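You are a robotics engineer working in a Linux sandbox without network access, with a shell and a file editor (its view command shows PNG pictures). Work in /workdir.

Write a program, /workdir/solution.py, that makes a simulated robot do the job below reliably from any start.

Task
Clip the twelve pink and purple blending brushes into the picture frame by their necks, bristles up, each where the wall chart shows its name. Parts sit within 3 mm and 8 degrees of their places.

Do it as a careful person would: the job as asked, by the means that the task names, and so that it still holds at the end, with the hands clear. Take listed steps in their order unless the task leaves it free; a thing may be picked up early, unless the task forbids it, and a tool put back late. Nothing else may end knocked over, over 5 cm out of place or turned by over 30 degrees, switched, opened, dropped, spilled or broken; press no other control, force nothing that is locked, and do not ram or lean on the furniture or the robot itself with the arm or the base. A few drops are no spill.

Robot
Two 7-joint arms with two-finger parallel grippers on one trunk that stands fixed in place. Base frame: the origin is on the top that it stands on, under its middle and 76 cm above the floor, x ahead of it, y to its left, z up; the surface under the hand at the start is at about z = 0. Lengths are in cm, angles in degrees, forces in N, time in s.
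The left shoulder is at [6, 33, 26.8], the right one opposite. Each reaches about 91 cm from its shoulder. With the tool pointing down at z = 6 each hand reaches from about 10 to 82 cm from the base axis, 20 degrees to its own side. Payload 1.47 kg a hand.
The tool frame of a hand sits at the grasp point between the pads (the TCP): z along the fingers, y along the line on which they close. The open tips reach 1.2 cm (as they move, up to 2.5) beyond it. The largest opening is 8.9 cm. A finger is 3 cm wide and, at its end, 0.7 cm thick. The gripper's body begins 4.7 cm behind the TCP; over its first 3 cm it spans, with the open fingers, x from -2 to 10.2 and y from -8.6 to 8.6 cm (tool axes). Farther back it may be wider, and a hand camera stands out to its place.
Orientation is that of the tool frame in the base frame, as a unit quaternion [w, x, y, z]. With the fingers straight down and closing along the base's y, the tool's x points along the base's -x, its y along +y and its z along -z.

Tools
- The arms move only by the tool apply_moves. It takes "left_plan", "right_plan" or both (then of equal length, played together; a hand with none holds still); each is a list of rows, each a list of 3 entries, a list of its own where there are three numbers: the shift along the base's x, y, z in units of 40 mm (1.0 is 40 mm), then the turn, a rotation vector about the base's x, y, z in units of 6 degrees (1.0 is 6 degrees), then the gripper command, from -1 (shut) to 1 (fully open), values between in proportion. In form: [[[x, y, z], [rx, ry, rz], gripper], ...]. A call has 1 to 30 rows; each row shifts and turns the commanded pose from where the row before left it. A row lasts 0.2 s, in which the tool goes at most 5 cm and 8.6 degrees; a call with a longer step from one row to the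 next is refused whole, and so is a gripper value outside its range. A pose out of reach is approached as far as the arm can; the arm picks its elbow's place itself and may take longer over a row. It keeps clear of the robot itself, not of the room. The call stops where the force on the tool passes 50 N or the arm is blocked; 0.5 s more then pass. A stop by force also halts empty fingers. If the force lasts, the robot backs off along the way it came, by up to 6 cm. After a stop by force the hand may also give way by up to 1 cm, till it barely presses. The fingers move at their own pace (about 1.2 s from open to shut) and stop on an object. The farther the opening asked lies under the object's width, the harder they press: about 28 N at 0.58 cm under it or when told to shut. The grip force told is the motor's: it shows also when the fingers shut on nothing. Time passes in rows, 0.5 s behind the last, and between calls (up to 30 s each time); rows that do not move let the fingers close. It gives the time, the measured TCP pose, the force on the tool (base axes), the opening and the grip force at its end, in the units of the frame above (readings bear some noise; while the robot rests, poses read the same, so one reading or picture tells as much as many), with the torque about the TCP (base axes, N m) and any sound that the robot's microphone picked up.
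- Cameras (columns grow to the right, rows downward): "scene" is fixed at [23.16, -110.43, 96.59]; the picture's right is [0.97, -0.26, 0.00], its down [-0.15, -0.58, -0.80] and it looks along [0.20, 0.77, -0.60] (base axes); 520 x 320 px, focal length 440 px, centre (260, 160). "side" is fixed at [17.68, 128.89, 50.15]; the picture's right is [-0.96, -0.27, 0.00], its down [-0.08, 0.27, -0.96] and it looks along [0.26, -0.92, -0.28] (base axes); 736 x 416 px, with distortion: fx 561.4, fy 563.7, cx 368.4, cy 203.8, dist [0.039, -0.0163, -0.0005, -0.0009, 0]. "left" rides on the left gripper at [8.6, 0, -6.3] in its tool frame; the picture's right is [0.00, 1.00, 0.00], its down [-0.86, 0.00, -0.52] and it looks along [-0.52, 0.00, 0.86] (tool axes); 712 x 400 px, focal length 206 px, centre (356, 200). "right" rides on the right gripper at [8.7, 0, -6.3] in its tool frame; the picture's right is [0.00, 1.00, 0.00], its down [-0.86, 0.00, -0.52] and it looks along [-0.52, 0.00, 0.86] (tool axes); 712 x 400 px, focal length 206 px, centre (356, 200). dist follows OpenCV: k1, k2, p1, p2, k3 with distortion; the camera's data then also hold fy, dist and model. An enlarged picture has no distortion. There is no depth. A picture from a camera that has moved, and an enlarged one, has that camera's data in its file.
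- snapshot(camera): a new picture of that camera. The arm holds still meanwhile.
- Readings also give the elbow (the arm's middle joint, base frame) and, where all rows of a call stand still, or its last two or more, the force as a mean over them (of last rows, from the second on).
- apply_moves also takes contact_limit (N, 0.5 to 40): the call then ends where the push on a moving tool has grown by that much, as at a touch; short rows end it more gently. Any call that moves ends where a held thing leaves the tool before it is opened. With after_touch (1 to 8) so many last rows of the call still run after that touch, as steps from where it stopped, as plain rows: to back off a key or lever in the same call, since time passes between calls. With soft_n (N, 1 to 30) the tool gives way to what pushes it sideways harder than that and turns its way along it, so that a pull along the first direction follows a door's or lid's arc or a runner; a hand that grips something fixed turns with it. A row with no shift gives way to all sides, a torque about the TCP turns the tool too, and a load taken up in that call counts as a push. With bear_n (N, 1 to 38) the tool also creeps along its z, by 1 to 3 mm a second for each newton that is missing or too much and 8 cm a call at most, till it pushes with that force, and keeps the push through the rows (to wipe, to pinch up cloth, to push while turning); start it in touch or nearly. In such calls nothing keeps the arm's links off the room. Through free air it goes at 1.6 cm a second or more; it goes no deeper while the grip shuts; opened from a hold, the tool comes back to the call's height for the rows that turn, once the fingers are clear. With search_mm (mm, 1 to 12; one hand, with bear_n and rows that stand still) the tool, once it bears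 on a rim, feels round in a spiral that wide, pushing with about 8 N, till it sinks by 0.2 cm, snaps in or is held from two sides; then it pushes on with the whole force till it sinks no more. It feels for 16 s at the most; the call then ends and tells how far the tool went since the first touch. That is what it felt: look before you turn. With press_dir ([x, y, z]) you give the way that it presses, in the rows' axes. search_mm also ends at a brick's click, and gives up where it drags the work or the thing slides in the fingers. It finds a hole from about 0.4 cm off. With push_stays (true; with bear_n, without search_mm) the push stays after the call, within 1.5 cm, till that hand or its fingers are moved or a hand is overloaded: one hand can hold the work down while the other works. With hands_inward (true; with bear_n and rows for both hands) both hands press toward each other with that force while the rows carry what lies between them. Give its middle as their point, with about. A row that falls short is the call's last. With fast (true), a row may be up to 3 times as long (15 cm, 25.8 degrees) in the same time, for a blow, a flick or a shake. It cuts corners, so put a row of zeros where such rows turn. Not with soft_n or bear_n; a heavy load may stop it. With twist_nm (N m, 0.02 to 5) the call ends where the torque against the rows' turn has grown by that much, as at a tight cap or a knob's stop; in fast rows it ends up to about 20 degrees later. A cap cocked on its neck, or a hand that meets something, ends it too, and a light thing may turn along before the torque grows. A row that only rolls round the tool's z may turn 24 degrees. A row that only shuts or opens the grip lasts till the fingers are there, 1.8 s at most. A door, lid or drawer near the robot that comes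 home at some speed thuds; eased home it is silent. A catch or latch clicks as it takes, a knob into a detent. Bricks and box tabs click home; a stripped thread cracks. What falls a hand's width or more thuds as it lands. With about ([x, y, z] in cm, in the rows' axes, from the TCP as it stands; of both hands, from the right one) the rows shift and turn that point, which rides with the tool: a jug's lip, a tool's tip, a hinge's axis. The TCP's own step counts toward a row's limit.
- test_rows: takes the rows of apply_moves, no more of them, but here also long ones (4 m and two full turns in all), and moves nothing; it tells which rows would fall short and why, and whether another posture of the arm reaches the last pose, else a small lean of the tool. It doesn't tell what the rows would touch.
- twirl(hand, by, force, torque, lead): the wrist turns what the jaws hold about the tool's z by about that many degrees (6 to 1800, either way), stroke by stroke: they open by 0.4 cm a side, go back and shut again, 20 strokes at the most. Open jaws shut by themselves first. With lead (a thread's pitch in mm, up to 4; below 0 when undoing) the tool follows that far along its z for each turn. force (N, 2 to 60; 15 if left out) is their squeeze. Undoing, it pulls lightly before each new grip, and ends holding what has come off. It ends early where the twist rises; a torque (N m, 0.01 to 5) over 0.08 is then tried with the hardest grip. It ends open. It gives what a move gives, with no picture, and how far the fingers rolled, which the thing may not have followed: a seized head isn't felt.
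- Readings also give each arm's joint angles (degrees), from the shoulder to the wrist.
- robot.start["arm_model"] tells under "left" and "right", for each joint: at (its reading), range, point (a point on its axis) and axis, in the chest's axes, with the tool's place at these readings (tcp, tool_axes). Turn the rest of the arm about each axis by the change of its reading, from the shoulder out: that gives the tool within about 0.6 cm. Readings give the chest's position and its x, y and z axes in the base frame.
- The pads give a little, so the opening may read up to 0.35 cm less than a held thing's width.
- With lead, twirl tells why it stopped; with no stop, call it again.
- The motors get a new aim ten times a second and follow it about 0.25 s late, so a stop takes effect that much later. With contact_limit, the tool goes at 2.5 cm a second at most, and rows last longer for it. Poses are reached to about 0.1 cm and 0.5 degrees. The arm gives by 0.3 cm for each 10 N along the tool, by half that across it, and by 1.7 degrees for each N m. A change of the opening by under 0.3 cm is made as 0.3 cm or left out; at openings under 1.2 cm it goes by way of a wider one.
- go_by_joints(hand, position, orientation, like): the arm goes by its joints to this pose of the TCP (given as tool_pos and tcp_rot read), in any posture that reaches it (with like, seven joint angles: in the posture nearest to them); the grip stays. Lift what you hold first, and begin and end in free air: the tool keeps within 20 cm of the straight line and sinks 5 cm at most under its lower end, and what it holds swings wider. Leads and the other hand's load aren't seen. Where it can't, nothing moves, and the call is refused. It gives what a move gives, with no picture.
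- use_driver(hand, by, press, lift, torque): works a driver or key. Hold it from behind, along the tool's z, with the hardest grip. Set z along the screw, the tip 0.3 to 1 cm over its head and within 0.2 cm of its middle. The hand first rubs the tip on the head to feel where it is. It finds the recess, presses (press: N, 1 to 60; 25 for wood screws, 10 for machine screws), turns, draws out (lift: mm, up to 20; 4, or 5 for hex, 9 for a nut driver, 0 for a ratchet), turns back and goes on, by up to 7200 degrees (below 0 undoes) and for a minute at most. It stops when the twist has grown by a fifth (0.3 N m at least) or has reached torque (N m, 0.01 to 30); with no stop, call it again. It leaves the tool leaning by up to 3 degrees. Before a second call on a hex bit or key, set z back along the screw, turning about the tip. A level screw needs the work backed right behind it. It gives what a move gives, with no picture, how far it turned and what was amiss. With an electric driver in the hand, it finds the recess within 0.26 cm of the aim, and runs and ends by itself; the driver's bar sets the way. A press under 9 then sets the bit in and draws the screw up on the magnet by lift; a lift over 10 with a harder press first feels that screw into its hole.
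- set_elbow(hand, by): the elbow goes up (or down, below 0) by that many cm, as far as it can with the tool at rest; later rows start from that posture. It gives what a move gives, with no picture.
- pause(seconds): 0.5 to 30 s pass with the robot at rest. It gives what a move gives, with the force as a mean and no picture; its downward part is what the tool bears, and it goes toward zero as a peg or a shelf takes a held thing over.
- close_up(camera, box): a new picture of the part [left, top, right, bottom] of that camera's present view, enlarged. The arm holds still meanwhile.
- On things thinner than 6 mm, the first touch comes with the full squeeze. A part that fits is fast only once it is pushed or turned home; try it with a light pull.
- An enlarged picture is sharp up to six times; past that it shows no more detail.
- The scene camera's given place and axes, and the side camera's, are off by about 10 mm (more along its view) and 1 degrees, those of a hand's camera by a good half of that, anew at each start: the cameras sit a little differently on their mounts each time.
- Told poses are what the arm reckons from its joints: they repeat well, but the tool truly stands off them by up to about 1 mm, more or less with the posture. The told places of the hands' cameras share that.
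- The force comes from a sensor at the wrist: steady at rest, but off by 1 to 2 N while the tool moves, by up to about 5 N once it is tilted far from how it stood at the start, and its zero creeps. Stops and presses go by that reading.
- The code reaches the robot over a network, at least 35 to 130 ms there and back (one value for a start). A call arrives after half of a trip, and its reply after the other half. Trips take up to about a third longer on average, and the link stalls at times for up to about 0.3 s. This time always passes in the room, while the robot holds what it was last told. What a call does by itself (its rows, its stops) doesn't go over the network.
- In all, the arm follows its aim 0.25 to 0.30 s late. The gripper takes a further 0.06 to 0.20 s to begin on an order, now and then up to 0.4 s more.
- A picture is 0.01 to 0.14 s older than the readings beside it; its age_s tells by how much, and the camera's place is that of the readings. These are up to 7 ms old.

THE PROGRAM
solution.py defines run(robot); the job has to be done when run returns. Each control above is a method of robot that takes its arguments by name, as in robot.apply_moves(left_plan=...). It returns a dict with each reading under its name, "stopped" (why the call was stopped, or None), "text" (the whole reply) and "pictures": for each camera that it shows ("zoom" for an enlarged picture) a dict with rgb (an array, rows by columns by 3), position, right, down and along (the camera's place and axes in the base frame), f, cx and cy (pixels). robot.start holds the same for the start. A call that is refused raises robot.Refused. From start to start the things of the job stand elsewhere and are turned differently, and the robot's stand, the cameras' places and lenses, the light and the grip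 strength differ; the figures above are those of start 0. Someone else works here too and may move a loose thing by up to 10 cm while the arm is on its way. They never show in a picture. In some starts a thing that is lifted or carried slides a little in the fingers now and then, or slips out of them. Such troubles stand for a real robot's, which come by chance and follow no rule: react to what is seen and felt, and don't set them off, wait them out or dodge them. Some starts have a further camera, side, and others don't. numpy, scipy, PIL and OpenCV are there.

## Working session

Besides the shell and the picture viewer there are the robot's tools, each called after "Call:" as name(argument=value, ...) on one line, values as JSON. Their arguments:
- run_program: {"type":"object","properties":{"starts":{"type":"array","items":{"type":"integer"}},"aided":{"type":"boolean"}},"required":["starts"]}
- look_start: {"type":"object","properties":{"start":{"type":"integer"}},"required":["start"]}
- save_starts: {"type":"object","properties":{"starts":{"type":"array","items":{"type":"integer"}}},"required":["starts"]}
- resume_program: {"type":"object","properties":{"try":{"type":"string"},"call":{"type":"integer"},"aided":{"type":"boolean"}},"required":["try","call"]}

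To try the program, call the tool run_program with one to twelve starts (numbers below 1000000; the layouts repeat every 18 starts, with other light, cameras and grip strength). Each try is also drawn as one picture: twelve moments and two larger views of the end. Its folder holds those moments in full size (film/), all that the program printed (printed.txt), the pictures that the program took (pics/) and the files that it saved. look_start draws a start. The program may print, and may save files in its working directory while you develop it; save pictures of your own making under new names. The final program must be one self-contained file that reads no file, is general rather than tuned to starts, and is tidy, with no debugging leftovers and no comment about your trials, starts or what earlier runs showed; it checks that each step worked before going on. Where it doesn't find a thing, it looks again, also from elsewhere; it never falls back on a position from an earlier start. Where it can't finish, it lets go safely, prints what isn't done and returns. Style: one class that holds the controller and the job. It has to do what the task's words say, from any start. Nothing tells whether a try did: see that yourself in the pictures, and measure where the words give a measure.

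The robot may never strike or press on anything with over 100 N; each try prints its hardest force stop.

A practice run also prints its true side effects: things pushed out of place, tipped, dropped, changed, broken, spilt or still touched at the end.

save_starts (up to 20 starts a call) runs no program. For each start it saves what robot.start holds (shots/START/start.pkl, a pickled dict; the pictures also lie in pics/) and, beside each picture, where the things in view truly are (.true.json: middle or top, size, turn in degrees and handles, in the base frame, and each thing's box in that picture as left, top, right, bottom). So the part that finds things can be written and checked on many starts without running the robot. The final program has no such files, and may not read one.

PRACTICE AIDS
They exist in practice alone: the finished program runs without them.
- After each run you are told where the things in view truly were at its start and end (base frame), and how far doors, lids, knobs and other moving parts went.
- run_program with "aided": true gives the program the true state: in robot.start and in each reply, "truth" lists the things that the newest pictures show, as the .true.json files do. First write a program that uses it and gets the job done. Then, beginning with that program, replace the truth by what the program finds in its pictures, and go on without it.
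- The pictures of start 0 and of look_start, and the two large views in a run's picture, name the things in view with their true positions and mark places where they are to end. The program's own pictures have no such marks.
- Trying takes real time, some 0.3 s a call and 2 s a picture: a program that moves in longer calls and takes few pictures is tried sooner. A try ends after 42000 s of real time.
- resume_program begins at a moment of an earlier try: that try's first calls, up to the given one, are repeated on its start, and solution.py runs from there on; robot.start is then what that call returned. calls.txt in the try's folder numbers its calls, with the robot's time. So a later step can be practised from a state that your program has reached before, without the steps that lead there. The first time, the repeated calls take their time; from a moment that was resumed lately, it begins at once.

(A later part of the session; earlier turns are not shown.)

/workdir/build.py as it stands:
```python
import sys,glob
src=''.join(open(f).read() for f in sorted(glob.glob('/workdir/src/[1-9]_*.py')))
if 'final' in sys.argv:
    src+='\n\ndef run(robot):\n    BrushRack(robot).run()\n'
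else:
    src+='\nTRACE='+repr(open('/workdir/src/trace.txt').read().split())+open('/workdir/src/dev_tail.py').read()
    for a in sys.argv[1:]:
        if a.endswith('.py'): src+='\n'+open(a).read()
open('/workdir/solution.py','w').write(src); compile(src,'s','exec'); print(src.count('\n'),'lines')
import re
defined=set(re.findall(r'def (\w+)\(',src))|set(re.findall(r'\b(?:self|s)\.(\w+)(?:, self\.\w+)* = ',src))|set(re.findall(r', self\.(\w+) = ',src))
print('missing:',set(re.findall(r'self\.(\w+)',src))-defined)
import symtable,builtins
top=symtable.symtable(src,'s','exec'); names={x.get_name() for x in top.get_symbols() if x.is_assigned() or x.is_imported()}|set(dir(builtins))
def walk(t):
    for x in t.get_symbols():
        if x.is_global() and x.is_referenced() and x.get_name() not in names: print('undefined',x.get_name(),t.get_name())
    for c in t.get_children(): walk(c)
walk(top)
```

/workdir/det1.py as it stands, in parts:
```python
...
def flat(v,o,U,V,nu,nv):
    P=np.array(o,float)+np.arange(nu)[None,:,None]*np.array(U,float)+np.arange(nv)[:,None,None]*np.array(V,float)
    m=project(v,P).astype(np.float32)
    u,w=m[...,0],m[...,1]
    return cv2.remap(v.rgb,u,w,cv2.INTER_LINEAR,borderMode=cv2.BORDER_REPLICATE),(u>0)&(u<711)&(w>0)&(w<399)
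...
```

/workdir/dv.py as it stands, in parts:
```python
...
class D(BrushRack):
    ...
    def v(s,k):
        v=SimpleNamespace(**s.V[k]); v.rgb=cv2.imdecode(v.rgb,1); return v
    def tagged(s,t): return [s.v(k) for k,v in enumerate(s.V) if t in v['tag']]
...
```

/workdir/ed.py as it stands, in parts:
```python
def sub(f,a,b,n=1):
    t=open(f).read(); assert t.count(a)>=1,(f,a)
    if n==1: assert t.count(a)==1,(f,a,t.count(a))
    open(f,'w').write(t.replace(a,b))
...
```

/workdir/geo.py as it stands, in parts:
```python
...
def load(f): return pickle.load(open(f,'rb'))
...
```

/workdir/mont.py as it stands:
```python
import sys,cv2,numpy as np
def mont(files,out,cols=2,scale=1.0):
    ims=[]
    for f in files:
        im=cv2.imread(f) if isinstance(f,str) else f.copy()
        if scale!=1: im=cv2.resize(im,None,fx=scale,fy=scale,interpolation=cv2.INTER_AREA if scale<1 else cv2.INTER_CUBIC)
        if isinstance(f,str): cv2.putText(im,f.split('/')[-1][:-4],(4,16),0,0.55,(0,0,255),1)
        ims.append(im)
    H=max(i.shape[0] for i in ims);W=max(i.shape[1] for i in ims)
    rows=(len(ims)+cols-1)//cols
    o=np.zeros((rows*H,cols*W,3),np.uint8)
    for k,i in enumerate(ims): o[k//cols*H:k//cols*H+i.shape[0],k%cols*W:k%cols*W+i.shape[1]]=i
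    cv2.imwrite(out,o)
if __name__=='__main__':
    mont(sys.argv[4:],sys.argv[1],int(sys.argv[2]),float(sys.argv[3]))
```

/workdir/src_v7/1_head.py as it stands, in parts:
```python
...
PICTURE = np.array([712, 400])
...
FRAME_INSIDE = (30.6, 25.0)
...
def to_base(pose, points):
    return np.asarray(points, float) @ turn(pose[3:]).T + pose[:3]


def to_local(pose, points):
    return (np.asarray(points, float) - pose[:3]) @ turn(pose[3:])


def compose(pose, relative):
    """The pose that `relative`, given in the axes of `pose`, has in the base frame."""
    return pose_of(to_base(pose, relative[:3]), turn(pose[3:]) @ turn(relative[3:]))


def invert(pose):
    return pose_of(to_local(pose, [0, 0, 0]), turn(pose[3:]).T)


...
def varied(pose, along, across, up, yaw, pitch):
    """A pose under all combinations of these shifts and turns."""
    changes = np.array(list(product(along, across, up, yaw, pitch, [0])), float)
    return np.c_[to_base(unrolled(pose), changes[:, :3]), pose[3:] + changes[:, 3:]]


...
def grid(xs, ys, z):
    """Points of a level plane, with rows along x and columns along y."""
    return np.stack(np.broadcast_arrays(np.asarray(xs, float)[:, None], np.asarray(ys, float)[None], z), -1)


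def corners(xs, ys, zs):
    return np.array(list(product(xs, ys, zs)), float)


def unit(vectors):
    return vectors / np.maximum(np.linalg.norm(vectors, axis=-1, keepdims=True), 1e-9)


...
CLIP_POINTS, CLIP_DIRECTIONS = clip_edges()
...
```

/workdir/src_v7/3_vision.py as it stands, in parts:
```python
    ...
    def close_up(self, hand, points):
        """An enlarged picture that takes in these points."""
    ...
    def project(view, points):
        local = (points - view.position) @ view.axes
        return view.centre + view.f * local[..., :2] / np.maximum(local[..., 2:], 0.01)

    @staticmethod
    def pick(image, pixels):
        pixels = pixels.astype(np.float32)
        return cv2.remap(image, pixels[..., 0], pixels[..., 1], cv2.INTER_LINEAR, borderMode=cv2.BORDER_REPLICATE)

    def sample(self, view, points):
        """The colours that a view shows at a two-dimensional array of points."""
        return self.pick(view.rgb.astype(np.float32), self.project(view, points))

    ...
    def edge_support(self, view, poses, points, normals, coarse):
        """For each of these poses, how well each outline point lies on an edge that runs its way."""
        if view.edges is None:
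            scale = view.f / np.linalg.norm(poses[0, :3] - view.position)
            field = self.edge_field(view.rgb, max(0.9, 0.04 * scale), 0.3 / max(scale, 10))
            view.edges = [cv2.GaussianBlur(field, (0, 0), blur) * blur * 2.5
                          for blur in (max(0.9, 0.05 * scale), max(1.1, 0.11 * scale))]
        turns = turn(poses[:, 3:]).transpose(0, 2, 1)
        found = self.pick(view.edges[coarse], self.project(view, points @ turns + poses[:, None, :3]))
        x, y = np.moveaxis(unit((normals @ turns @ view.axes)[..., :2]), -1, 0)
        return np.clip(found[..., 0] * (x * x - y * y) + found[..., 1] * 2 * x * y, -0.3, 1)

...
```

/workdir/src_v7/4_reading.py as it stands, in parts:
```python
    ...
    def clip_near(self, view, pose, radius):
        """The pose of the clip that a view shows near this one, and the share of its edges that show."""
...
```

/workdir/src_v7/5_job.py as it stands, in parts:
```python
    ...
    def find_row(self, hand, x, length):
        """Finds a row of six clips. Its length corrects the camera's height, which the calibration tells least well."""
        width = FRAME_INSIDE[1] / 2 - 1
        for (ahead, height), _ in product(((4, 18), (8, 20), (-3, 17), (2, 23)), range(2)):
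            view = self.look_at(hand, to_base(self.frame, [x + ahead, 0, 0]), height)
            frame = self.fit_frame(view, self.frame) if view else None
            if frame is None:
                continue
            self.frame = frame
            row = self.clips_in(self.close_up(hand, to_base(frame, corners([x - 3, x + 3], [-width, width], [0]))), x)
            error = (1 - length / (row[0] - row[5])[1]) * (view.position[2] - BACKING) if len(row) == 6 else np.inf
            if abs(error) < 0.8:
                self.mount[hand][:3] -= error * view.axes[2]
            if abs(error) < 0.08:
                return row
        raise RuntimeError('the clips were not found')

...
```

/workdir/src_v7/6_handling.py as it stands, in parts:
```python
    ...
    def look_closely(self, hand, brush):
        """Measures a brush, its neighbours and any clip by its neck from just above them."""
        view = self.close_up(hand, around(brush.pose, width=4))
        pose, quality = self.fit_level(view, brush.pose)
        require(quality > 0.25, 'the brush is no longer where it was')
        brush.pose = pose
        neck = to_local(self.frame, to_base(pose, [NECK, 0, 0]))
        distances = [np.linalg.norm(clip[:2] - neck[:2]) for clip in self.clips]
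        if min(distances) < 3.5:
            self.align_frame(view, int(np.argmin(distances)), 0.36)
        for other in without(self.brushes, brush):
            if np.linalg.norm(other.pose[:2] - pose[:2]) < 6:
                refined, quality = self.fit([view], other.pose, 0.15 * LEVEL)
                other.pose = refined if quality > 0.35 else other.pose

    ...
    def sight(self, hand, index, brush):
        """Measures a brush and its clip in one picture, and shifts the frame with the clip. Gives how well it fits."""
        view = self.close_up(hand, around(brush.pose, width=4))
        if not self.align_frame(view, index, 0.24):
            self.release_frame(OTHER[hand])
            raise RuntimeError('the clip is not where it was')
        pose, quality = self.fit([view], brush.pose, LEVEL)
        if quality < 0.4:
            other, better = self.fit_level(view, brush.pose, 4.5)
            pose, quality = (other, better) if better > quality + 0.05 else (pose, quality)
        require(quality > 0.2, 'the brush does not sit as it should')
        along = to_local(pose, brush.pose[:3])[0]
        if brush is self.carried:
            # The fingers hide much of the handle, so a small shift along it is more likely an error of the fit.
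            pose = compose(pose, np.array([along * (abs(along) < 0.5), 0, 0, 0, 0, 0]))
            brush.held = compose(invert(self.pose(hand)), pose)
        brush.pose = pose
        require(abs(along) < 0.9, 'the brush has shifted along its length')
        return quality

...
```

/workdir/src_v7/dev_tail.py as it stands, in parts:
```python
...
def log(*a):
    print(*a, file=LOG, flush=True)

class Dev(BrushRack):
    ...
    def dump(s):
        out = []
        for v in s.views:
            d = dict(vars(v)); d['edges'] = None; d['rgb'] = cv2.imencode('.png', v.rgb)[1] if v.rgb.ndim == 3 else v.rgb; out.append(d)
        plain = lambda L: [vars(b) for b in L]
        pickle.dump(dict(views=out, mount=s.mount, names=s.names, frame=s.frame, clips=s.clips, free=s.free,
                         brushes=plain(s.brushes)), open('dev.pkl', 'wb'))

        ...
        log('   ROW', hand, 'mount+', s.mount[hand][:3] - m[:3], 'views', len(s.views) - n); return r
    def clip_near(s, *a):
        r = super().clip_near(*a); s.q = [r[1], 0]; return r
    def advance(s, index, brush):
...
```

```bash
cd /workdir; cat > t41.py <<'E'
import pickle,numpy as np
np.set_printoptions(suppress=True,precision=2,linewidth=200)
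R=pickle.load(open('tmp/t40.pkl','rb'))
for run,res in R.items():
    if not res: continue
    best=np.array([p[p[:,3].argmax()] for k,i,c,p in res]); 
    sec=np.array([np.max([q[3] for q in p if np.hypot(*(q[:2]-b[:2]))>0.25]) for (k,i,c,p),b in zip(res,best)])
    cm=np.array([b[2]-np.max([q[2] for q in p if np.hypot(*(q[:2]-b[:2]))>0.25]) for (k,i,c,p),b in zip(res,best)])
    print(run,len(res),'best min/med',best[:,3].min().round(2),np.median(best[:,3]).round(2),'false max',sec.max().round(2),'fine margin',np.sort(best[:,3]-sec)[:3],'coarse margin',np.sort(cm)[:3],'shift>0.3',[(k,b[:2].round(1).tolist()) for (k,i,c,p),b in zip(res,best) if np.hypot(*b[:2])>0.3][:4])
E
python t41.py
```

```text
033_start148 60 best min/med 0.37 0.55 false max 0.41 fine margin [0.07 0.09 0.12] coarse margin [0.05 0.05 0.07] shift>0.3 []
033_start149 71 best min/med 0.44 0.56 false max 0.38 fine margin [0.11 0.12 0.12] coarse margin [0.03 0.05 0.07] shift>0.3 []
033_start150 89 best min/med 0.38 0.55 false max 0.43 fine margin [0.06 0.1  0.1 ] coarse margin [0.02 0.04 0.05] shift>0.3 []
033_start151 81 best min/med 0.39 0.55 false max 0.48 fine margin [0.11 0.13 0.14] coarse margin [0.07 0.07 0.08] shift>0.3 [(111, [-0.2, 0.2]), (134, [0.2, 0.3]), (186, [0.2, 0.3])]
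033_start152 133 best min/med 0.31 0.53 false max 0.44 fine margin [0.07 0.07 0.08] coarse margin [0.01 0.04 0.04] shift>0.3 [(74, [0.2, -0.3]), (104, [-0.3, 0.1]), (176, [0.3, -0.2]), (181, [0.2, -0.3])]
033_start153 61 best min/med 0.4 0.52 false max 0.39 fine margin [0.09 0.12 0.14] coarse margin [0.05 0.08 0.08] shift>0.3 []
035_start149 74 best min/med 0.42 0.55 false max 0.41 fine margin [0.05 0.1  0.1 ] coarse margin [0.02 0.04 0.05] shift>0.3 []
035_start152 77 best min/med 0.35 0.51 false max 0.42 fine margin [0.09 0.11 0.11] coarse margin [0.03 0.04 0.05] shift>0.3 [(192, [-0.3, -0.1])]
035_start154 72 best min/med 0.32 0.54 false max 0.38 fine margin [0.07 0.09 0.1 ] coarse margin [0.03 0.03 0.03] shift>0.3 []
035_start155 62 best min/med 0.41 0.53 false max 0.36 fine margin [0.06 0.09 0.09] coarse margin [-0.03  0.02  0.03] shift>0.3 [(100, [-0.7, -0.2])]
035_start156 70 best min/med 0.41 0.52 false max 0.36 fine margin [0.11 0.12 0.14] coarse margin [0.05 0.06 0.06] shift>0.3 []
035_start157 71 best min/med 0.4 0.55 false max 0.43 fine margin [0.11 0.13 0.13] coarse margin [0.06 0.06 0.06] shift>0.3 []
036_start158 61 best min/med 0.42 0.52 false max 0.45 fine margin [0.14 0.15 0.16] coarse margin [0.06 0.06 0.07] shift>0.3 []
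036_start159 66 best min/med 0.39 0.54 false max 0.45 fine margin [0.1  0.1  0.13] coarse margin [0.06 0.07 0.08] shift>0.3 []
036_start160 63 best min/med 0.4 0.55 false max 0.4 fine margin [0.09 0.13 0.14] coarse margin [0.02 0.04 0.07] shift>0.3 [(113, [0.2, 0.2])]
036_start161 67 best min/med 0.38 0.5 false max 0.37 fine margin [0.08 0.08 0.09] coarse margin [0.03 0.04 0.04] shift>0.3 [(41, [-0.2, 0.5]), (69, [-0.1, 0.5]), (82, [-0.0, -0.4]), (162, [0.2, 0.4])]
036_start163 121 best min/med 0.34 0.47 false max 0.4 fine margin [0.04 0.05 0.06] coarse margin [-0.08 -0.08 -0.03] shift>0.3 [(151, [-1.0, 0.4]), (157, [-1.0, 0.0]), (182, [-0.7, 0.5]), (185, [-0.6, 0.4])]
```

```bash
cd /workdir; cat > t42.py <<'E'
from dv import *
s=D('037_start162'); s.frame=np.array([44.9, 3.95, 0.9, 0.15, 0, 0])
V=[s.v(k) for k in range(10)]
P=to_base(s.frame,grid(np.arange(5,17,0.05),np.arange(-15,15,0.05),0.0))
S=[cv2.GaussianBlur(s.sample(v,P).mean(-1),(0,0),3) for v in V]
M=[(lambda p:((p>8)&(p<PICTURE-8)).all(-1))(s.project(v,P)) for v in V]
for k in range(1,8):
    m=M[0]&M[k]
    print(k,round(V[k].f),V[k].rgb.shape,[ (lo,round(float(np.median(S[k][mm]-S[0][mm])),1),int(mm.sum())) for lo,hi in((20,60),(60,120),(120,220),(220,245),(245,252)) for mm in [m&(S[0]>lo)&(S[0]<hi)] if mm.sum()>20])
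E
python t42.py; cat runs/037_start162/pics/*zoom.json | head -40
```

```text
1 430 (400, 712, 3) [(20, -1.0, 114), (60, -1.2, 23636), (120, -2.2, 6148), (220, -1.7, 5948), (245, -1.0, 5940)]
2 731 (400, 712, 3) [(60, -1.7, 5508), (120, 0.4, 2282), (220, 0.5, 3650), (245, -0.2, 4040)]
3 861 (400, 712, 3) [(60, 8.8, 5469), (120, 6.1, 1803), (220, 5.9, 2612), (245, 2.6, 2567)]
4 1559 (400, 712, 3) [(20, -9.3, 22), (60, -12.1, 3657), (120, -18.2, 1319), (220, -15.3, 1082), (245, -11.9, 964)]
5 1475 (400, 712, 3) [(120, -17.7, 168), (220, -18.3, 1366), (245, -12.8, 1317)]
6 1180 (400, 712, 3) [(60, 2.2, 4107), (120, 12.4, 1391), (220, 6.5, 1990), (245, 1.8, 2090)]
7 516 (400, 712, 3) [(20, 6.3, 53), (60, 9.5, 9427), (120, 9.5, 3103), (220, 7.9, 2748), (245, 3.1, 2897)]
{"position": [59.61, 4.04, 18.0], "right": [-0.4762, -0.8793, 0.0004], "down": [-0.8436, 0.457, 0.282], "along": [-0.2481, 0.1339, -0.9594], "f": 430.3, "cx": 299.8, "cy": 277.1, "age_s": 0.048}{"position": [59.62, 4.07, 17.99], "right": [-0.4758, -0.8795, 0.0005], "down": [-0.8438, 0.4567, 0.282], "along": [-0.2482, 0.1338, -0.9594], "f": 430.3, "cx": 301.8, "cy": 277.1, "age_s": 0.021}{"position": [59.62, 4.09, 17.99], "right": [-0.4755, -0.8797, 0.0005], "down": [-0.844, 0.4564, 0.2821], "along": [-0.2483, 0.1337, -0.9594], "f": 430.3, "cx": 301.8, "cy": 277.1, "age_s": 0.045}{"position": [59.62, 4.09, 18.0], "right": [-0.4755, -0.8797, 0.0005], "down": [-0.844, 0.4563, 0.282], "along": [-0.2483, 0.1337, -0.9594], "f": 731.1, "cx": 64.0, "cy": 414.2, "age_s": 0.039}{"position": [59.63, 4.09, 18.0], "right": [-0.4755, -0.8797, 0.0005], "down": [-0.844, 0.4564, 0.282], "along": [-0.2482, 0.1337, -0.9594], "f": 860.6, "cx": 497.7, "cy": 191.7, "age_s": 0.046}{"position": [59.63, 4.09, 18.0], "right": [-0.4755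, -0.8797, 0.0005], "down": [-0.844, 0.4564, 0.2819], "along": [-0.2482, 0.1337, -0.9594], "f": 1558.8, "cx": 933.4, "cy": 7.5, "age_s": 0.02}{"position": [59.63, 4.09, 18.0], "right": [-0.4755, -0.8797, 0.0005], "down": [-0.844, 0.4564, 0.282], "along": [-0.2482, 0.1337, -0.9594], "f": 1475.3, "cx": 609.6, "cy": 171.4, "age_s": 0.03}{"position": [59.63, 4.09, 18.0], "right": [-0.4755, -0.8797, 0.0005], "down": [-0.844, 0.4564, 0.282], "along": [-0.2482, 0.1337, -0.9594], "f": 1180.2, "cx": -401.1, "cy": 691.4, "age_s": 0.03}{"position": [59.63, 4.09, 18.0], "right": [-0.4755, -0.8797, 0.0005], "down": [-0.844, 0.4563, 0.282], "along": [-0.2482, 0.1337, -0.9594], "f": 516.3, "cx": 393.5, "cy": 115.0, "age_s": 0.031}{"position": [57.53, 4.14, 15.33], "right": [0.0064, -1.0, 0.0023], "down": [-0.8556, -0.0043, 0.5178], "along": [-0.5177, -0.0053, -0.8556], "f": 380.0, "cx": 358.8, "cy": 368.0, "age_s": 0.044}{"position": [57.53, 4.15, 15.32], "right": [0.0058, -1.0, 0.0025], "down": [-0.8555, -0.0037, 0.5179], "along": [-0.5179, -0.0051, -0.8555], "f": 786.8, "cx": 356.0, "cy": 586.7, "age_s": 0.034}
```

```bash
cd /workdir; cat > tmp/probe.py <<'E'

def run(robot):
    s = Dev(robot)
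    s.mount['left'] = np.array([-0.09,  0.56, -0.74, -0.57,  0.49, -0.07]); s.frame = np.array([44.9, 3.95, 0.9, 0.15, 0, 0])
    P = to_base(s.frame, grid(np.arange(9.8, 11.8, 0.05), np.arange(4.2, 7.4, 0.05), 0.0))
    def shot(r, y=5.8, x=10.8):
        v = s.close_up('left', to_base(s.frame, corners([x - r, x + r], [y - r, y + r], [0])))
        g = cv2.GaussianBlur(s.sample(v, P).mean(-1), (0, 0), 2)
        print(len(s.views) - 1, r, round(v.f), np.percentile(g, [1, 5, 20]).round(), round(s.clip_near(v, compose(s.frame, np.array([x, y, 0, 0, 0, 0])), 0.5)[1], 2))
    for r in (8, 1.7, 8, 1.7, 3, 1.7, 3, 2.2, 2.2, 1.4, 8, 8, 8, 3, 3, 1.7, 1.7): shot(r)
    s.dump()
    raise SystemExit('probe only')
E
python build.py tmp/probe.py
```

```text
1764 lines
missing: set()
undefined __class__ g
```

Call:
resume_program(try="036_start162", call=60)

```text
start 162: the program crashed; ended at 77 s after 17 calls; force stops 0; side effects: none; picture: runs/038_start162/film.png
truly, at the start (base frame, cm): blending brush middle [37.4, 35.5, 1.2], turned -1.0 degrees; blending brush middle [37.8, 31.9, 1.2], turned 8.0 degrees; blending brush middle [36.6, 27.6, 1.2], turned -11.0 degrees; blending brush middle [32.5, -17.9, 1.2], turned 9.0 degrees; blending brush middle [33.7, -21.0, 1.2], turned -5.0 degrees; blending brush middle [32.8, -24.4, 1.2], turned -1.0 degrees; blending brush middle [20.8, 33.1, 1.2], turned -66.0 degrees; blending brush middle [19.6, -24.1, 1.2], turned -77.0 degrees; blending brush middle [32.6, -27.3, 1.2], turned 1.0 degrees; blending brush middle [32.9, -30.3, 1.2], turned 5.0 degrees; blending brush middle [37.8, -38.5, 1.2], turned 14.0 degrees; blending brush middle [32.2, -32.9, 1.2], turned 4.0 degrees; sixth lower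 clip tongue middle [40.4, -5.7, 1.6], turned to -0.0 degrees (shut 0.0, open 28.0); fifth lower clip tongue middle [40.7, -2.1, 1.6], turned to -0.0 degrees (shut 0.0, open 28.0); fourth lower clip tongue middle [40.6, 1.6, 1.6], turned to -0.0 degrees (shut 0.0, open 28.0); third lower clip tongue middle [40.5, 5.5, 1.6], turned to -0.0 degrees (shut 0.0, open 28.0)
truly, at the end (base frame, cm): blending brush middle [37.4, 35.5, 1.2], turned -1.0 degrees; blending brush middle [37.8, 31.9, 1.2], turned 8.0 degrees; blending brush middle [36.6, 27.6, 1.2], turned -11.0 degrees; blending brush middle [32.5, -17.9, 1.2], turned 9.0 degrees; blending brush middle [33.7, -21.0, 1.2], turned -5.0 degrees; blending brush middle [32.8, -24.4, 1.2], turned -1.0 degrees; blending brush middle [20.8, 33.1, 1.2], turned -66.0 degrees; blending brush middle [19.6, -24.1, 1.2], turned -77.0 degrees; blending brush middle [32.6, -27.3, 1.2], turned 1.0 degrees; blending brush middle [32.9, -30.3, 1.2], turned 5.0 degrees; blending brush middle [37.8, -38.5, 1.2], turned 14.0 degrees; blending brush middle [32.2, -32.9, 1.2], turned 4.0 degrees; third upper clip tongue middle [55.8, 5.5, 1.6], turned to -0.0 degrees (shut 0.0, open 28.0); second upper clip tongue middle [55.7, 9.9, 1.6], turned to -0.0 degrees (shut 0.0, open 28.0); fourth upper clip tongue middle [55.8, 0.8, 1.6], turned to -0.0 degrees (shut 0.0, open 28.0); first upper clip tongue middle [55.8, 14.4, 1.6], turned to -0.0 degrees (shut 0.0, open 28.0)
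truly, parts that move: sixth lower clip tongue turns from 0 (shut) to 28 (open) degrees: -0 at the start, -0 to -0 on the way, -0 at the end; fifth lower clip tongue turns from 0 (shut) to 28 (open) degrees: -0 at the start, -0 to -0 on the way, -0 at the end; fourth lower clip tongue turns from 0 (shut) to 28 (open) degrees: -0 at the start, -0 to -0 on the way, -0 at the end; third lower clip tongue turns from 0 (shut) to 28 (open) degrees: -0 at the start, -0 to -0 on the way, -0 at the end; third upper clip tongue turns from 0 (shut) to 28 (open) degrees: -0 at the start, -0 to -0 on the way, -0 at the end; second upper clip tongue turns from 0 (shut) to 28 (open) degrees: -0 at the start, -0 to -0 on the way, -0 at the end; fourth upper clip tongue turns from 0 (shut) to 28 (open) degrees: -0 at the start, -0 to -0 on the way, -0 at the end; first upper clip tongue turns from 0 (shut) to 28 (open) degrees: -0 at the start, -0 to -0 on the way, -0 at the end
0 8 349 [175. 187. 207.] 0.48
1 1.7 1559 [180. 191. 214.] 0.61
2 8 349 [193. 205. 224.] 0.32
3 1.7 1559 [192. 204. 229.] 0.51
4 3 908 [203. 219. 238.] 0.35
5 1.7 1559 [188. 199. 223.] 0.54
6 3 908 [211. 229. 248.] 0.32
7 2.2 1215 [190. 200. 222.] 0.53
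8 2.2 1215 [197. 209. 231.] 0.47
9 1.4 1836 [197. 209. 233.] 0.5
10 8 349 [184. 196. 216.] 0.39
11 8 349 [184. 196. 215.] 0.39
12 8 349 [193. 206. 225.] 0.32
13 3 908 [208. 227. 246.] 0.33
14 3 908 [199. 215. 235.] 0.38
15 1.7 1559 [194. 206. 230.] 0.51
16 1.7 1559 [192. 203. 228.] 0.52
probe only
```

```bash
cd /workdir; cat ed.py; cat > tmp/e1.py <<'E'
import sys; sys.path.insert(0,'/workdir')
from ed import *
s=open(R).read()
i=s.index('    def clip_near(')
s=s[:i]+'''    def clip_near(self, view, pose):
        """The pose of the clip that a view shows near this one, and the share of its edges that show."""
        normals = unit(np.cross(CLIP_DIRECTIONS, CLIP_POINTS - to_local(pose, view.position)))
        span, steps = np.linspace(-1.2, 1.2, 41), np.linspace(-0.08, 0.08, 9)
        poses = varied(pose, span, span, [0], [0], [0])
        rough = self.edge_support(view, poses, CLIP_POINTS, normals, True).mean(1).reshape(len(span), -1)
        peaks = np.flatnonzero(rough == cv2.dilate(rough, np.ones((7, 7), np.uint8)))
        poses = np.vstack([varied(poses[k], steps, steps, [0], np.linspace(-4, 4, 17), [0])
                           for k in peaks[np.argsort(-rough.flat[peaks])[:4]]])
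        shares = self.edge_support(view, poses, CLIP_POINTS, normals, False).mean(1)
        best = (shares - 0.05 * np.linalg.norm(poses[:, :2] - pose[:2], axis=1)).argmax()
        return poses[best], shares[best]

    def find_clip(self, hand, view, pose):
        """As clip_near, but with a closer picture if the white clip hardly stands out from the backing."""
        options = [self.clip_near(view, pose)]
        if options[0][1] < 0.42:
            options.append(self.clip_near(self.close_up(hand, to_base(pose, corners([-2, 2], [-2, 2], [0.4]))), pose))
        return max(options, key=lambda option: option[1])

    def align_frame(self, hand, view, index, least):
        """Shifts the frame to where a hand sees one of its clips. False if less than this share of the clip shows."""
        expected = compose(self.frame, self.clips[index])
        clip, share = self.find_clip(hand, view, expected)
        if share > least:
            self.frame[:2] += clip[:2] - expected[:2]
        return share > least

    def clips_in(self, hand, x):
        """The poses, in the frame's axes, of the clips that a hand sees in a row about x, from left to right."""
        width = FRAME_INSIDE[1] / 2 - 1
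        view = self.close_up(hand, to_base(self.frame, corners([x - 3, x + 3], [-width, width], [0])))
        found = [self.clip_near(view, compose(self.frame, np.array([x, y, 0, 0, 0, 0]))) for y in range(-11, 12)]
        clips = []
        for pose, _ in sorted(found, key=lambda option: -option[1]):
            if len(clips) < 6 and all(np.linalg.norm(pose[:2] - other[:2]) > 2.5 for other in clips):
                pose, share = self.find_clip(hand, view, np.r_[pose[:3], self.frame[3:]])
                clips += [pose] * bool(share > 0.4)
        return sorted((compose(invert(self.frame), pose) for pose in clips), key=lambda clip: -clip[1])
'''
open(R,'w').write(s)
sub(J,'''        width = FRAME_INSIDE[1] / 2 - 1
        for (ahead''','''        for (ahead''')
sub(J,'''self.clips_in(self.close_up(hand, to_base(frame, corners([x - 3, x + 3], [-width, width], [0]))), x)''','''self.clips_in(hand, x)''')
sub(K,'self.align_frame(view, int(','self.align_frame(hand, view, int(')
sub(K,'self.align_frame(view, index, 0.24)','self.align_frame(hand, view, index, 0.24)')
sub(V,'''    def pick(image, pixels):
        pixels = pixels.astype(np.float32)
        return cv2.remap(image, pixels[..., 0], pixels[..., 1], cv2.INTER_LINEAR, borderMode=cv2.BORDER_REPLICATE)''','''    def pick(image, pixels, border=cv2.BORDER_REPLICATE):
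        pixels = pixels.astype(np.float32)
        return cv2.remap(image, pixels[..., 0], pixels[..., 1], cv2.INTER_LINEAR, borderMode=border)''')
sub(V,'''self.project(view, points @ turns + poses[:, None, :3]))''','''self.project(view, points @ turns + poses[:, None, :3]), cv2.BORDER_CONSTANT)''')
s=open('src/dev_tail.py').read()
s=s.replace('''    def clip_near(s, *a):
        r = super().clip_near(*a); s.q = [r[1], 0]; return r''','''    def find_clip(s, hand, view, pose):
        n = len(s.views); r = super().find_clip(hand, view, pose); s.q = [r[1], 0]
        if len(s.views) > n: log('      TIGHT', hand, f'v{n}', [(np.round(p[:2] - pose[:2], 2), round(float(q), 2)) for p, q in (s.clip_near(view, pose), s.clip_near(s.views[-1], pose))])
        return r''')
open('src/dev_tail.py','w').write(s)
E
python tmp/e1.py; python build.py; awk 'length>120' src/[1-6]*.py
```

```text
def sub(f,a,b,n=1):
    t=open(f).read(); assert t.count(a)>=1,(f,a)
    if n==1: assert t.count(a)==1,(f,a,t.count(a))
    open(f,'w').write(t.replace(a,b))
def between(f,a,b,new):
    t=open(f).read(); i=t.index(a); j=t.index(b,i) if b else len(t); open(f,'w').write(t[:i]+new+t[j:])
H,C,V,R,J,K='src/1_head.py','src/2_control.py','src/3_vision.py','src/4_reading.py','src/5_job.py','src/6_handling.py'
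1764 lines
missing: set()
undefined __class__ g
        found = self.pick(view.edges[coarse], self.project(view, points @ turns + poses[:, None, :3]), cv2.BORDER_CONSTANT)
```

```bash
cd /workdir; cat > tmp/e2.py <<'E'
import sys; sys.path.insert(0,'/workdir')
from ed import *
sub(V,'''        found = self.pick(view.edges[coarse], self.project(view, points @ turns + poses[:, None, :3]), cv2.BORDER_CONSTANT)
''','''        pixels = self.project(view, points @ turns + poses[:, None, :3])
        found = self.pick(view.edges[coarse], pixels, cv2.BORDER_CONSTANT)
''')
E
python tmp/e2.py; python build.py; cat > t43.py <<'E'
from dv import *
for run in ['036_start158','036_start160','036_start161','036_start162','036_start163','035_start155']:
    s=D(run)
    for v in s.tagged('find_row')[:7]:
        if 'close_up' not in v.tag and v.f<300: continue
        s.frame=v.frame.copy(); n=[0]
        def cu(h,p): n[0]+=1; return v
        s.close_up=cu
        x=10.8 if to_local(s.frame,v.position)[0]>6 else -4.5
        t=time.time(); row=s.clips_in(v.hand,x)
        print(run,v.k,v.tag,v.hand,n[0],round(time.time()-t,1),np.array(row).reshape(-1,6)[:,[0,1,3]].T.ravel())
E
python t43.py
```

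```text
1765 lines
missing: set()
undefined __class__ g
036_start158 16 find_row<find_row left 1 2.5 [ 10.76  10.76  10.84  10.82  10.86  10.68  10.26   5.8    1.38  -3.3   -6.76 -10.42   2.5    1.    -0.    -1.5   -1.    -0.5 ]
036_start158 18 find_row<find_row right 1 2.7 [-4.6  -4.46 -4.5  -4.38 -4.32 -4.58  9.28  5.34  1.42 -2.52 -6.22 -9.84 -0.5  -2.    0.5   1.    1.5  -1.  ]
036_start160 16 find_row<find_row left 1 2.3 [ 10.78  10.76  10.82  10.8   10.84  10.66  10.2    5.76   1.32  -3.34  -6.8  -10.48   3.     1.     0.5   -2.    -1.    -1.  ]
036_start160 18 find_row<find_row right 1 2.2 [-4.62 -4.48 -4.52 -4.4  -4.34 -4.6   9.18  5.26  1.36 -2.56 -6.22 -9.86  0.   -1.5   0.5   0.5   2.5  -1.  ]
036_start161 16 find_row<find_row left 1 2.3 [ 10.8   10.78  10.84  10.82  10.86  10.68  10.28   5.86   1.44  -3.2   -6.62 -10.34   2.5    1.     0.5   -2.    -1.5   -1.  ]
036_start161 18 find_row<find_row right 1 2.2 [-4.6  -4.46 -4.5  -4.38 -4.32 -4.6   9.24  5.32  1.42 -2.5  -6.2  -9.86 -0.5  -1.5   0.5   0.    2.   -0.5 ]
036_start162 16 find_row<find_row left 14 3.8 [ 10.8   10.84  10.66  -3.18  -6.62 -10.34  -1.    -1.    -0.  ]
036_start162 18 find_row<find_row left 17 4.3 [ 10.82  10.64  -6.66 -10.38  -1.     0.  ]
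036_start163 16 find_row<find_row left 1 2.5 [ 10.72  10.72  10.8   10.78  10.82  10.66  10.26   5.8    1.38  -3.28  -6.76 -10.4    2.5    1.     0.    -1.5   -1.    -1.  ]
036_start163 20 find_row<find_row right 1 2.6 [-4.58 -4.44 -4.48 -4.38 -4.3  -4.6   9.3   5.36  1.44 -2.52 -6.18 -9.84 -1.   -1.5   0.    0.5   1.   -0.5 ]
035_start155 16 find_row<find_row right 1 2.2 [ 10.8   10.78  10.86  10.84  10.88  10.7   10.22   5.78   1.38  -3.26  -6.68 -10.34   2.5    1.5    0.    -1.5   -1.    -0.5 ]
035_start155 18 find_row<find_row left 1 2.1 [-4.6  -4.48 -4.52 -4.4  -4.34 -4.6   9.26  5.3   1.4  -2.54 -6.18 -9.84 -0.5  -1.5   0.5   1.    1.5  -1.5 ]
```

Call:
run_program(starts=[162,163,164,165], aided=true)

```text
start 162: the program ran to its end; ended at 2278 s after 1378 calls; force stops 0; side effects: none; picture: runs/039_start162/film.png
truly, at the start (base frame, cm): blending brush middle [37.4, 35.5, 1.2], turned -1.0 degrees; blending brush middle [37.8, 31.9, 1.2], turned 8.0 degrees; blending brush middle [36.6, 27.6, 1.2], turned -11.0 degrees; blending brush middle [32.5, -17.9, 1.2], turned 9.0 degrees; blending brush middle [33.7, -21.0, 1.2], turned -5.0 degrees; blending brush middle [32.8, -24.4, 1.2], turned -1.0 degrees; blending brush middle [20.8, 33.1, 1.2], turned -66.0 degrees; blending brush middle [19.6, -24.1, 1.2], turned -77.0 degrees; blending brush middle [32.6, -27.3, 1.2], turned 1.0 degrees; blending brush middle [32.9, -30.3, 1.2], turned 5.0 degrees; blending brush middle [37.8, -38.5, 1.2], turned 14.0 degrees; blending brush middle [32.2, -32.9, 1.2], turned 4.0 degrees; sixth lower clip tongue middle [40.4, -5.7, 1.6], turned to -0.0 degrees (shut 0.0, open 28.0); fifth lower clip tongue middle [40.7, -2.1, 1.6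], turned to -0.0 degrees (shut 0.0, open 28.0); fourth lower clip tongue middle [40.6, 1.6, 1.6], turned to -0.0 degrees (shut 0.0, open 28.0); third lower clip tongue middle [40.5, 5.5, 1.6], turned to -0.0 degrees (shut 0.0, open 28.0)
truly, at the end (base frame, cm): blending brush middle [52.6, 14.4, 2.1], turned 3.0 degrees; blending brush middle [52.6, 9.9, 2.1], turned 1.0 degrees; blending brush middle [36.6, 27.6, 1.2], turned -11.0 degrees; blending brush middle [52.7, 1.0, 2.1], turned -1.0 degrees; blending brush middle [52.7, -2.4, 2.1], turned -1.0 degrees; blending brush middle [52.6, -6.2, 2.1], turned 0.0 degrees; blending brush middle [37.3, 13.5, 2.1], turned 0.0 degrees; blending brush middle [37.4, 9.6, 2.1], turned -1.0 degrees; blending brush middle [37.4, 5.5, 2.1], turned 0.0 degrees; blending brush middle [37.5, 1.7, 2.1], turned 1.0 degrees; blending brush middle [37.6, -2.1, 2.1], turned 2.0 degrees; blending brush middle [37.3, -5.7, 2.1], turned 0.0 degrees; label strip middle [31.2, -45.6, 0.1], its own corners [[29.1, -42.5, 0.1], [32.5, -49.1, 0.1], [33.3, -48.7, 0.1], [29.9, -42.1, 0.1]], 100% lying open; label strip middle [35.8, -48.6, 0.1], its own corners [[36.3, -45.3, 0.3], [34.5, -51.6, 0.3], [35.3, -51.9, 0.3], [37.1, -45.6, 0.3]], 100% lying open; blank card middle [30.0, 51.5, 0.0], turned -86.0 degrees; label strip middle [28.0, -46.3, 0.0], its own corners [[26.6, -42.8, 0.1], [28.5, -50.1, 0.1], [29.3, -49.8, 0.1], [27.5, -42.6, 0.1]], 100% lying open
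truly, parts that move: sixth lower clip tongue turns from 0 (shut) to 28 (open) degrees: -0 at the start, -0 to -0 on the way, -0 at the end; fifth lower clip tongue turns from 0 (shut) to 28 (open) degrees: -0 at the start, -0 to -0 on the way, -0 at the end; fourth lower clip tongue turns from 0 (shut) to 28 (open) degrees: -0 at the start, -0 to -0 on the way, -0 at the end; third lower clip tongue turns from 0 (shut) to 28 (open) degrees: -0 at the start, -0 to -0 on the way, -0 at the end; loose clip tongue turns from 0 (shut) to 28 (open) degrees: -0 at the start, -0 to -0 on the way, -0 at the end; loose clip tongue turns from 0 (shut) to 28 (open) degrees: -0 at the start, -0 to -0 on the way, -0 at the end; loose clip tongue turns from 0 (shut) to 28 (open) degrees: -0 at the start, -0 to -0 on the way, -0 at the end; first lower clip tongue turns from 0 (shut) to 28 (open) degrees: -0 at the start, -0 to -0 on the way, -0 at the end
Clip 2: its brush was not found.
Clip 3: its brush was not found.
Clip 3: its brush was not found.
Clip 3: its brush was not found.
Not done: clips [3].
real 4673 clock 2278.2 views 428 calls 974

start 163: the program ran to its end; ended at 699 s after 567 calls; force stops 0; side effects: none; picture: runs/039_start163/film.png
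truly, at the start (base frame, cm): blending brush middle [37.4, 45.5, 1.2], turned -1.0 degrees; blending brush middle [37.7, 41.9, 1.2], turned 8.0 degrees; blending brush middle [37.5, 37.7, 1.2], turned -10.0 degrees; blending brush middle [32.5, -7.9, 1.2], turned 9.0 degrees; blending brush middle [33.7, -11.0, 1.2], turned -5.0 degrees; blending brush middle [32.8, -14.4, 1.2], turned -1.0 degrees; blending brush middle [21.8, 43.6, 1.2], turned -107.0 degrees; blending brush middle [20.3, -15.3, 1.2], turned -86.0 degrees; blending brush middle [32.6, -17.3, 1.2], turned 1.0 degrees; blending brush middle [32.9, -20.3, 1.2], turned 5.0 degrees; blending brush middle [31.5, -28.0, 1.2], turned 8.0 degrees; blending brush middle [32.2, -22.9, 1.2], turned 4.0 degrees; sixth upper clip tongue middle [55.7, 3.7, 1.6], turned to -0.0 degrees (shut 0.0, open 28.0); fifth upper clip tongue middle [55.9, 7.4, 1.6], turned to -0.0 degrees (shut 0.0, open 28.0); fourth upper clip tongue middle [55.8, 10.9, 1.6], turned to -0.0 degrees (shut 0.0, open 28.0); sixth lower clip tongue middle [40.4, 4.3, 1.6], turned to -0.0 degrees (shut 0.0, open 28.0)
truly, at the end (base frame, cm): blending brush middle [52.7, 24.5, 2.1], turned 2.0 degrees; blending brush middle [52.7, 20.1, 2.1], turned 1.0 degrees; blending brush middle [52.8, 15.6, 2.1], turned 0.0 degrees; blending brush middle [52.8, 11.0, 2.1], turned 0.0 degrees; blending brush middle [52.7, 7.6, 2.1], turned -1.0 degrees; blending brush middle [52.7, 3.8, 2.1], turned -1.0 degrees; blending brush middle [37.5, 23.5, 2.1], turned 0.0 degrees; blending brush middle [37.4, 19.5, 2.1], turned -2.0 degrees; blending brush middle [37.4, 15.7, 2.1], turned 0.0 degrees; blending brush middle [37.5, 11.7, 2.1], turned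 1.0 degrees; blending brush middle [37.6, 7.8, 2.1], turned 1.0 degrees; blending brush middle [37.4, 4.4, 2.1], turned -1.0 degrees; next key middle [38.3, -52.8, 4.2], slid to -0.0 (shut 0.0, open 0.3); print key middle [38.3, -56.5, 4.2], slid to -0.0 (shut 0.0, open 0.3); blending brush middle [37.1, 49.3, 1.2], turned -1.0 degrees; loose clip tongue middle [25.7, -46.7, 1.1], turned to -0.0 degrees (shut 0.0, open 28.0)
truly, parts that move: sixth upper clip tongue turns from 0 (shut) to 28 (open) degrees: -0 at the start, -0 to -0 on the way, -0 at the end; fifth upper clip tongue turns from 0 (shut) to 28 (open) degrees: -0 at the start, -0 to -0 on the way, -0 at the end; fourth upper clip tongue turns from 0 (shut) to 28 (open) degrees: -0 at the start, -0 to 0.3 on the way, -0 at the end; sixth lower clip tongue turns from 0 (shut) to 28 (open) degrees: -0 at the start, -0 to -0 on the way, -0 at the end; fifth lower clip tongue turns from 0 (shut) to 28 (open) degrees: -0 at the start, -0 to -0 on the way, -0 at the end; fourth lower clip tongue turns from 0 (shut) to 28 (open) degrees: -0 at the start, -0 to -0 on the way, -0 at the end; loose clip tongue turns from 0 (shut) to 28 (open) degrees: -0 at the start, -0 to -0 on the way, -0 at the end; first lower clip tongue turns from 0 (shut) to 28 (open) degrees: -0 at the start, -0 to -0 on the way, -0 at the end
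All twelve brushes are clipped in.
real 2050 clock 699.3 views 170 calls 455

start 164: the program ran to its end; ended at 999 s after 829 calls; force stops 0; side effects: none; picture: runs/039_start164/film.png
truly, at the start (base frame, cm): blending brush middle [37.4, 35.5, 1.2], turned -1.0 degrees; blending brush middle [37.8, 31.9, 1.2], turned 8.0 degrees; blending brush middle [36.8, 27.4, 1.2], turned -9.0 degrees; blending brush middle [32.5, -17.9, 1.2], turned 9.0 degrees; blending brush middle [33.7, -21.0, 1.2], turned -5.0 degrees; blending brush middle [32.8, -24.4, 1.2], turned -1.0 degrees; blending brush middle [21.1, 36.4, 1.2], turned -42.0 degrees; blending brush middle [18.5, -24.8, 1.2], turned -82.0 degrees; blending brush middle [32.6, -27.3, 1.2], turned 1.0 degrees; blending brush middle [32.9, -30.3, 1.2], turned 5.0 degrees; blending brush middle [39.8, -38.0, 1.2], turned 7.0 degrees; blending brush middle [32.2, -32.9, 1.2], turned 4.0 degrees; first lower clip tongue middle [40.4, 13.4, 1.6], turned to -0.0 degrees (shut 0.0, open 28.0); backing paper middle [50.7, 33.4, 0.1], its own corners [[49.6, 34.3, 0.3], [49.5, 32.7, 0.3], [51.9, 32.5, 0.1], [52.0, 34.0, 0.1]], 100% lying open; sixth lower clip tongue middle [40.4, -5.7, 1.6], turned to -0.0 degrees (shut 0.0, open 28.0); blending brush middle [37.1, 39.2, 1.2], turned -1.0 degrees
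truly, at the end (base frame, cm): blending brush middle [52.7, 14.3, 2.1], turned 3.0 degrees; blending brush middle [52.8, 10.1, 2.1], turned 1.0 degrees; blending brush middle [52.8, 5.6, 2.1], turned 0.0 degrees; blending brush middle [52.7, 1.0, 2.1], turned -1.0 degrees; blending brush middle [52.7, -2.5, 2.1], turned -1.0 degrees; blending brush middle [52.6, -6.0, 2.1], turned -1.0 degrees; blending brush middle [37.3, 13.5, 2.1], turned 0.0 degrees; blending brush middle [37.4, 9.6, 2.1], turned -1.0 degrees; blending brush middle [37.5, 5.6, 2.1], turned 0.0 degrees; blending brush middle [37.6, 1.5, 2.1], turned 0.0 degrees; blending brush middle [37.6, -2.2, 2.1], turned 1.0 degrees; blending brush middle [37.4, -5.7, 2.1], turned -2.0 degrees; label strip middle [31.2, -45.6, 0.1], its own corners [[29.1, -42.5, 0.1], [32.5, -49.1, 0.1], [33.3, -48.7, 0.1], [29.9, -42.1, 0.1]], 100% lying open; label strip middle [35.8, -48.6, 0.1], its own corners [[36.3, -45.3, 0.3], [34.5, -51.6, 0.3], [35.3, -51.9, 0.3], [37.1, -45.6, 0.3]], 100% lying open; label strip middle [28.0, -46.3, 0.0], its own corners [[26.6, -42.8, 0.1], [28.5, -50.1, 0.1], [29.3, -49.8, 0.1], [27.5, -42.6, 0.1]], 100% lying open; blank card middle [30.0, 51.5, 0.0], turned -86.0 degrees
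truly, parts that move: first lower clip tongue turns from 0 (shut) to 28 (open) degrees: -0 at the start, -0 to -0 on the way, -0 at the end; sixth lower clip tongue turns from 0 (shut) to 28 (open) degrees: -0 at the start, -0 to -0 on the way, 0 at the end; fourth lower clip tongue turns from 0 (shut) to 28 (open) degrees: -0 at the start, -0 to -0 on the way, -0 at the end; loose clip tongue turns from 0 (shut) to 28 (open) degrees: -0 at the start, -0 to -0 on the way, -0 at the end; loose clip tongue turns from 0 (shut) to 28 (open) degrees: -0 at the start, -0 to -0 on the way, -0 at the end; loose clip tongue turns from 0 (shut) to 28 (open) degrees: -0 at the start, -0 to -0 on the way, -0 at the end; second lower clip tongue turns from 0 (shut) to 28 (open) degrees: -0 at the start, -0 to -0 on the way, -0 at the end; fifth lower clip tongue turns from 0 (shut) to 28 (open) degrees: -0 at the start, -0 to -0 on the way, -0 at the end
Clip 7: the fingers did not get the brush.
Clip 6: the neck does not go under the tongue.
All twelve brushes are clipped in.
real 2637 clock 999.3 views 219 calls 598

start 165: the program ran to its end; ended at 869 s after 746 calls; force stops 0; side effects: none; picture: runs/039_start165/film.png
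truly, at the start (base frame, cm): blending brush middle [37.4, 40.5, 1.2], turned -1.0 degrees; blending brush middle [37.7, 36.9, 1.2], turned 8.0 degrees; blending brush middle [36.6, 32.6, 1.2], turned -11.0 degrees; blending brush middle [32.5, -12.9, 1.2], turned 9.0 degrees; blending brush middle [33.7, -16.0, 1.2], turned -5.0 degrees; blending brush middle [32.8, -19.4, 1.2], turned -1.0 degrees; blending brush middle [19.5, 39.7, 1.2], turned -109.0 degrees; blending brush middle [19.5, -19.3, 1.2], turned 74.0 degrees; blending brush middle [32.6, -22.3, 1.2], turned 1.0 degrees; blending brush middle [32.9, -25.3, 1.2], turned 5.0 degrees; blending brush middle [41.2, -33.6, 1.2], turned 33.0 degrees; blending brush middle [32.2, -27.9, 1.2], turned 4.0 degrees; sixth upper clip tongue middle [55.7, -1.3, 1.6], turned to -0.0 degrees (shut 0.0, open 28.0); fifth upper clip tongue middle [55.9, 2.4, 1.6], turned to -0.0 degrees (shut 0.0, open 28.0); fourth upper clip tongue middle [55.8, 5.9, 1.6], turned to -0.0 degrees (shut 0.0, open 28.0); sixth lower clip tongue middle [40.4, -0.7, 1.6], turned to -0.0 degrees (shut 0.0, open 28.0)
truly, at the end (base frame, cm): blending brush middle [52.7, 19.6, 2.1], turned 2.0 degrees; blending brush middle [52.8, 15.2, 2.1], turned 1.0 degrees; blending brush middle [52.9, 10.8, 2.1], turned 0.0 degrees; blending brush middle [52.8, 6.1, 2.1], turned 0.0 degrees; blending brush middle [53.0, 2.6, 2.1], turned 0.0 degrees; blending brush middle [52.8, -1.0, 2.1], turned 0.0 degrees; blending brush middle [37.3, 18.6, 2.1], turned -1.0 degrees; blending brush middle [37.4, 14.6, 2.1], turned 0.0 degrees; blending brush middle [37.6, 10.6, 2.1], turned 1.0 degrees; blending brush middle [37.6, 6.7, 2.1], turned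 1.0 degrees; blending brush middle [37.8, 3.0, 2.1], turned 1.0 degrees; blending brush middle [37.5, -0.6, 2.1], turned 0.0 degrees; next key middle [38.3, -57.8, 4.2], slid to -0.0 (shut 0.0, open 0.3); blending brush middle [37.1, 44.3, 1.2], turned -1.0 degrees; label strip middle [35.8, -43.6, 0.1], its own corners [[36.3, -40.3, 0.3], [34.5, -46.6, 0.3], [35.3, -46.9, 0.3], [37.1, -40.6, 0.3]], 100% lying open; loose clip tongue middle [25.7, -51.7, 1.1], turned to -0.0 degrees (shut 0.0, open 28.0)
truly, parts that move: sixth upper clip tongue turns from 0 (shut) to 28 (open) degrees: -0 at the start, -0 to 0.1 on the way, -0 at the end; fifth upper clip tongue turns from 0 (shut) to 28 (open) degrees: -0 at the start, -0 to -0 on the way, -0 at the end; fourth upper clip tongue turns from 0 (shut) to 28 (open) degrees: -0 at the start, -0 to -0 on the way, -0 at the end; sixth lower clip tongue turns from 0 (shut) to 28 (open) degrees: -0 at the start, -0 to -0 on the way, -0 at the end; loose clip tongue turns from 0 (shut) to 28 (open) degrees: -0 at the start, -0 to -0 on the way, -0 at the end; loose clip tongue turns from 0 (shut) to 28 (open) degrees: -0 at the start, -0 to -0 on the way, -0 at the end; loose clip tongue turns from 0 (shut) to 28 (open) degrees: -0 at the start, -0 to -0 on the way, -0 at the end; loose clip tongue turns from 0 (shut) to 28 (open) degrees: -0 at the start, -0 to -0 on the way, -0 at the end
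Clip 1: the brush does not lie flat in the fingers.
Clip 11: the brush has tipped in the fingers.
All twelve brushes are clipped in.
real 2502 clock 868.5 views 205 calls 568
```

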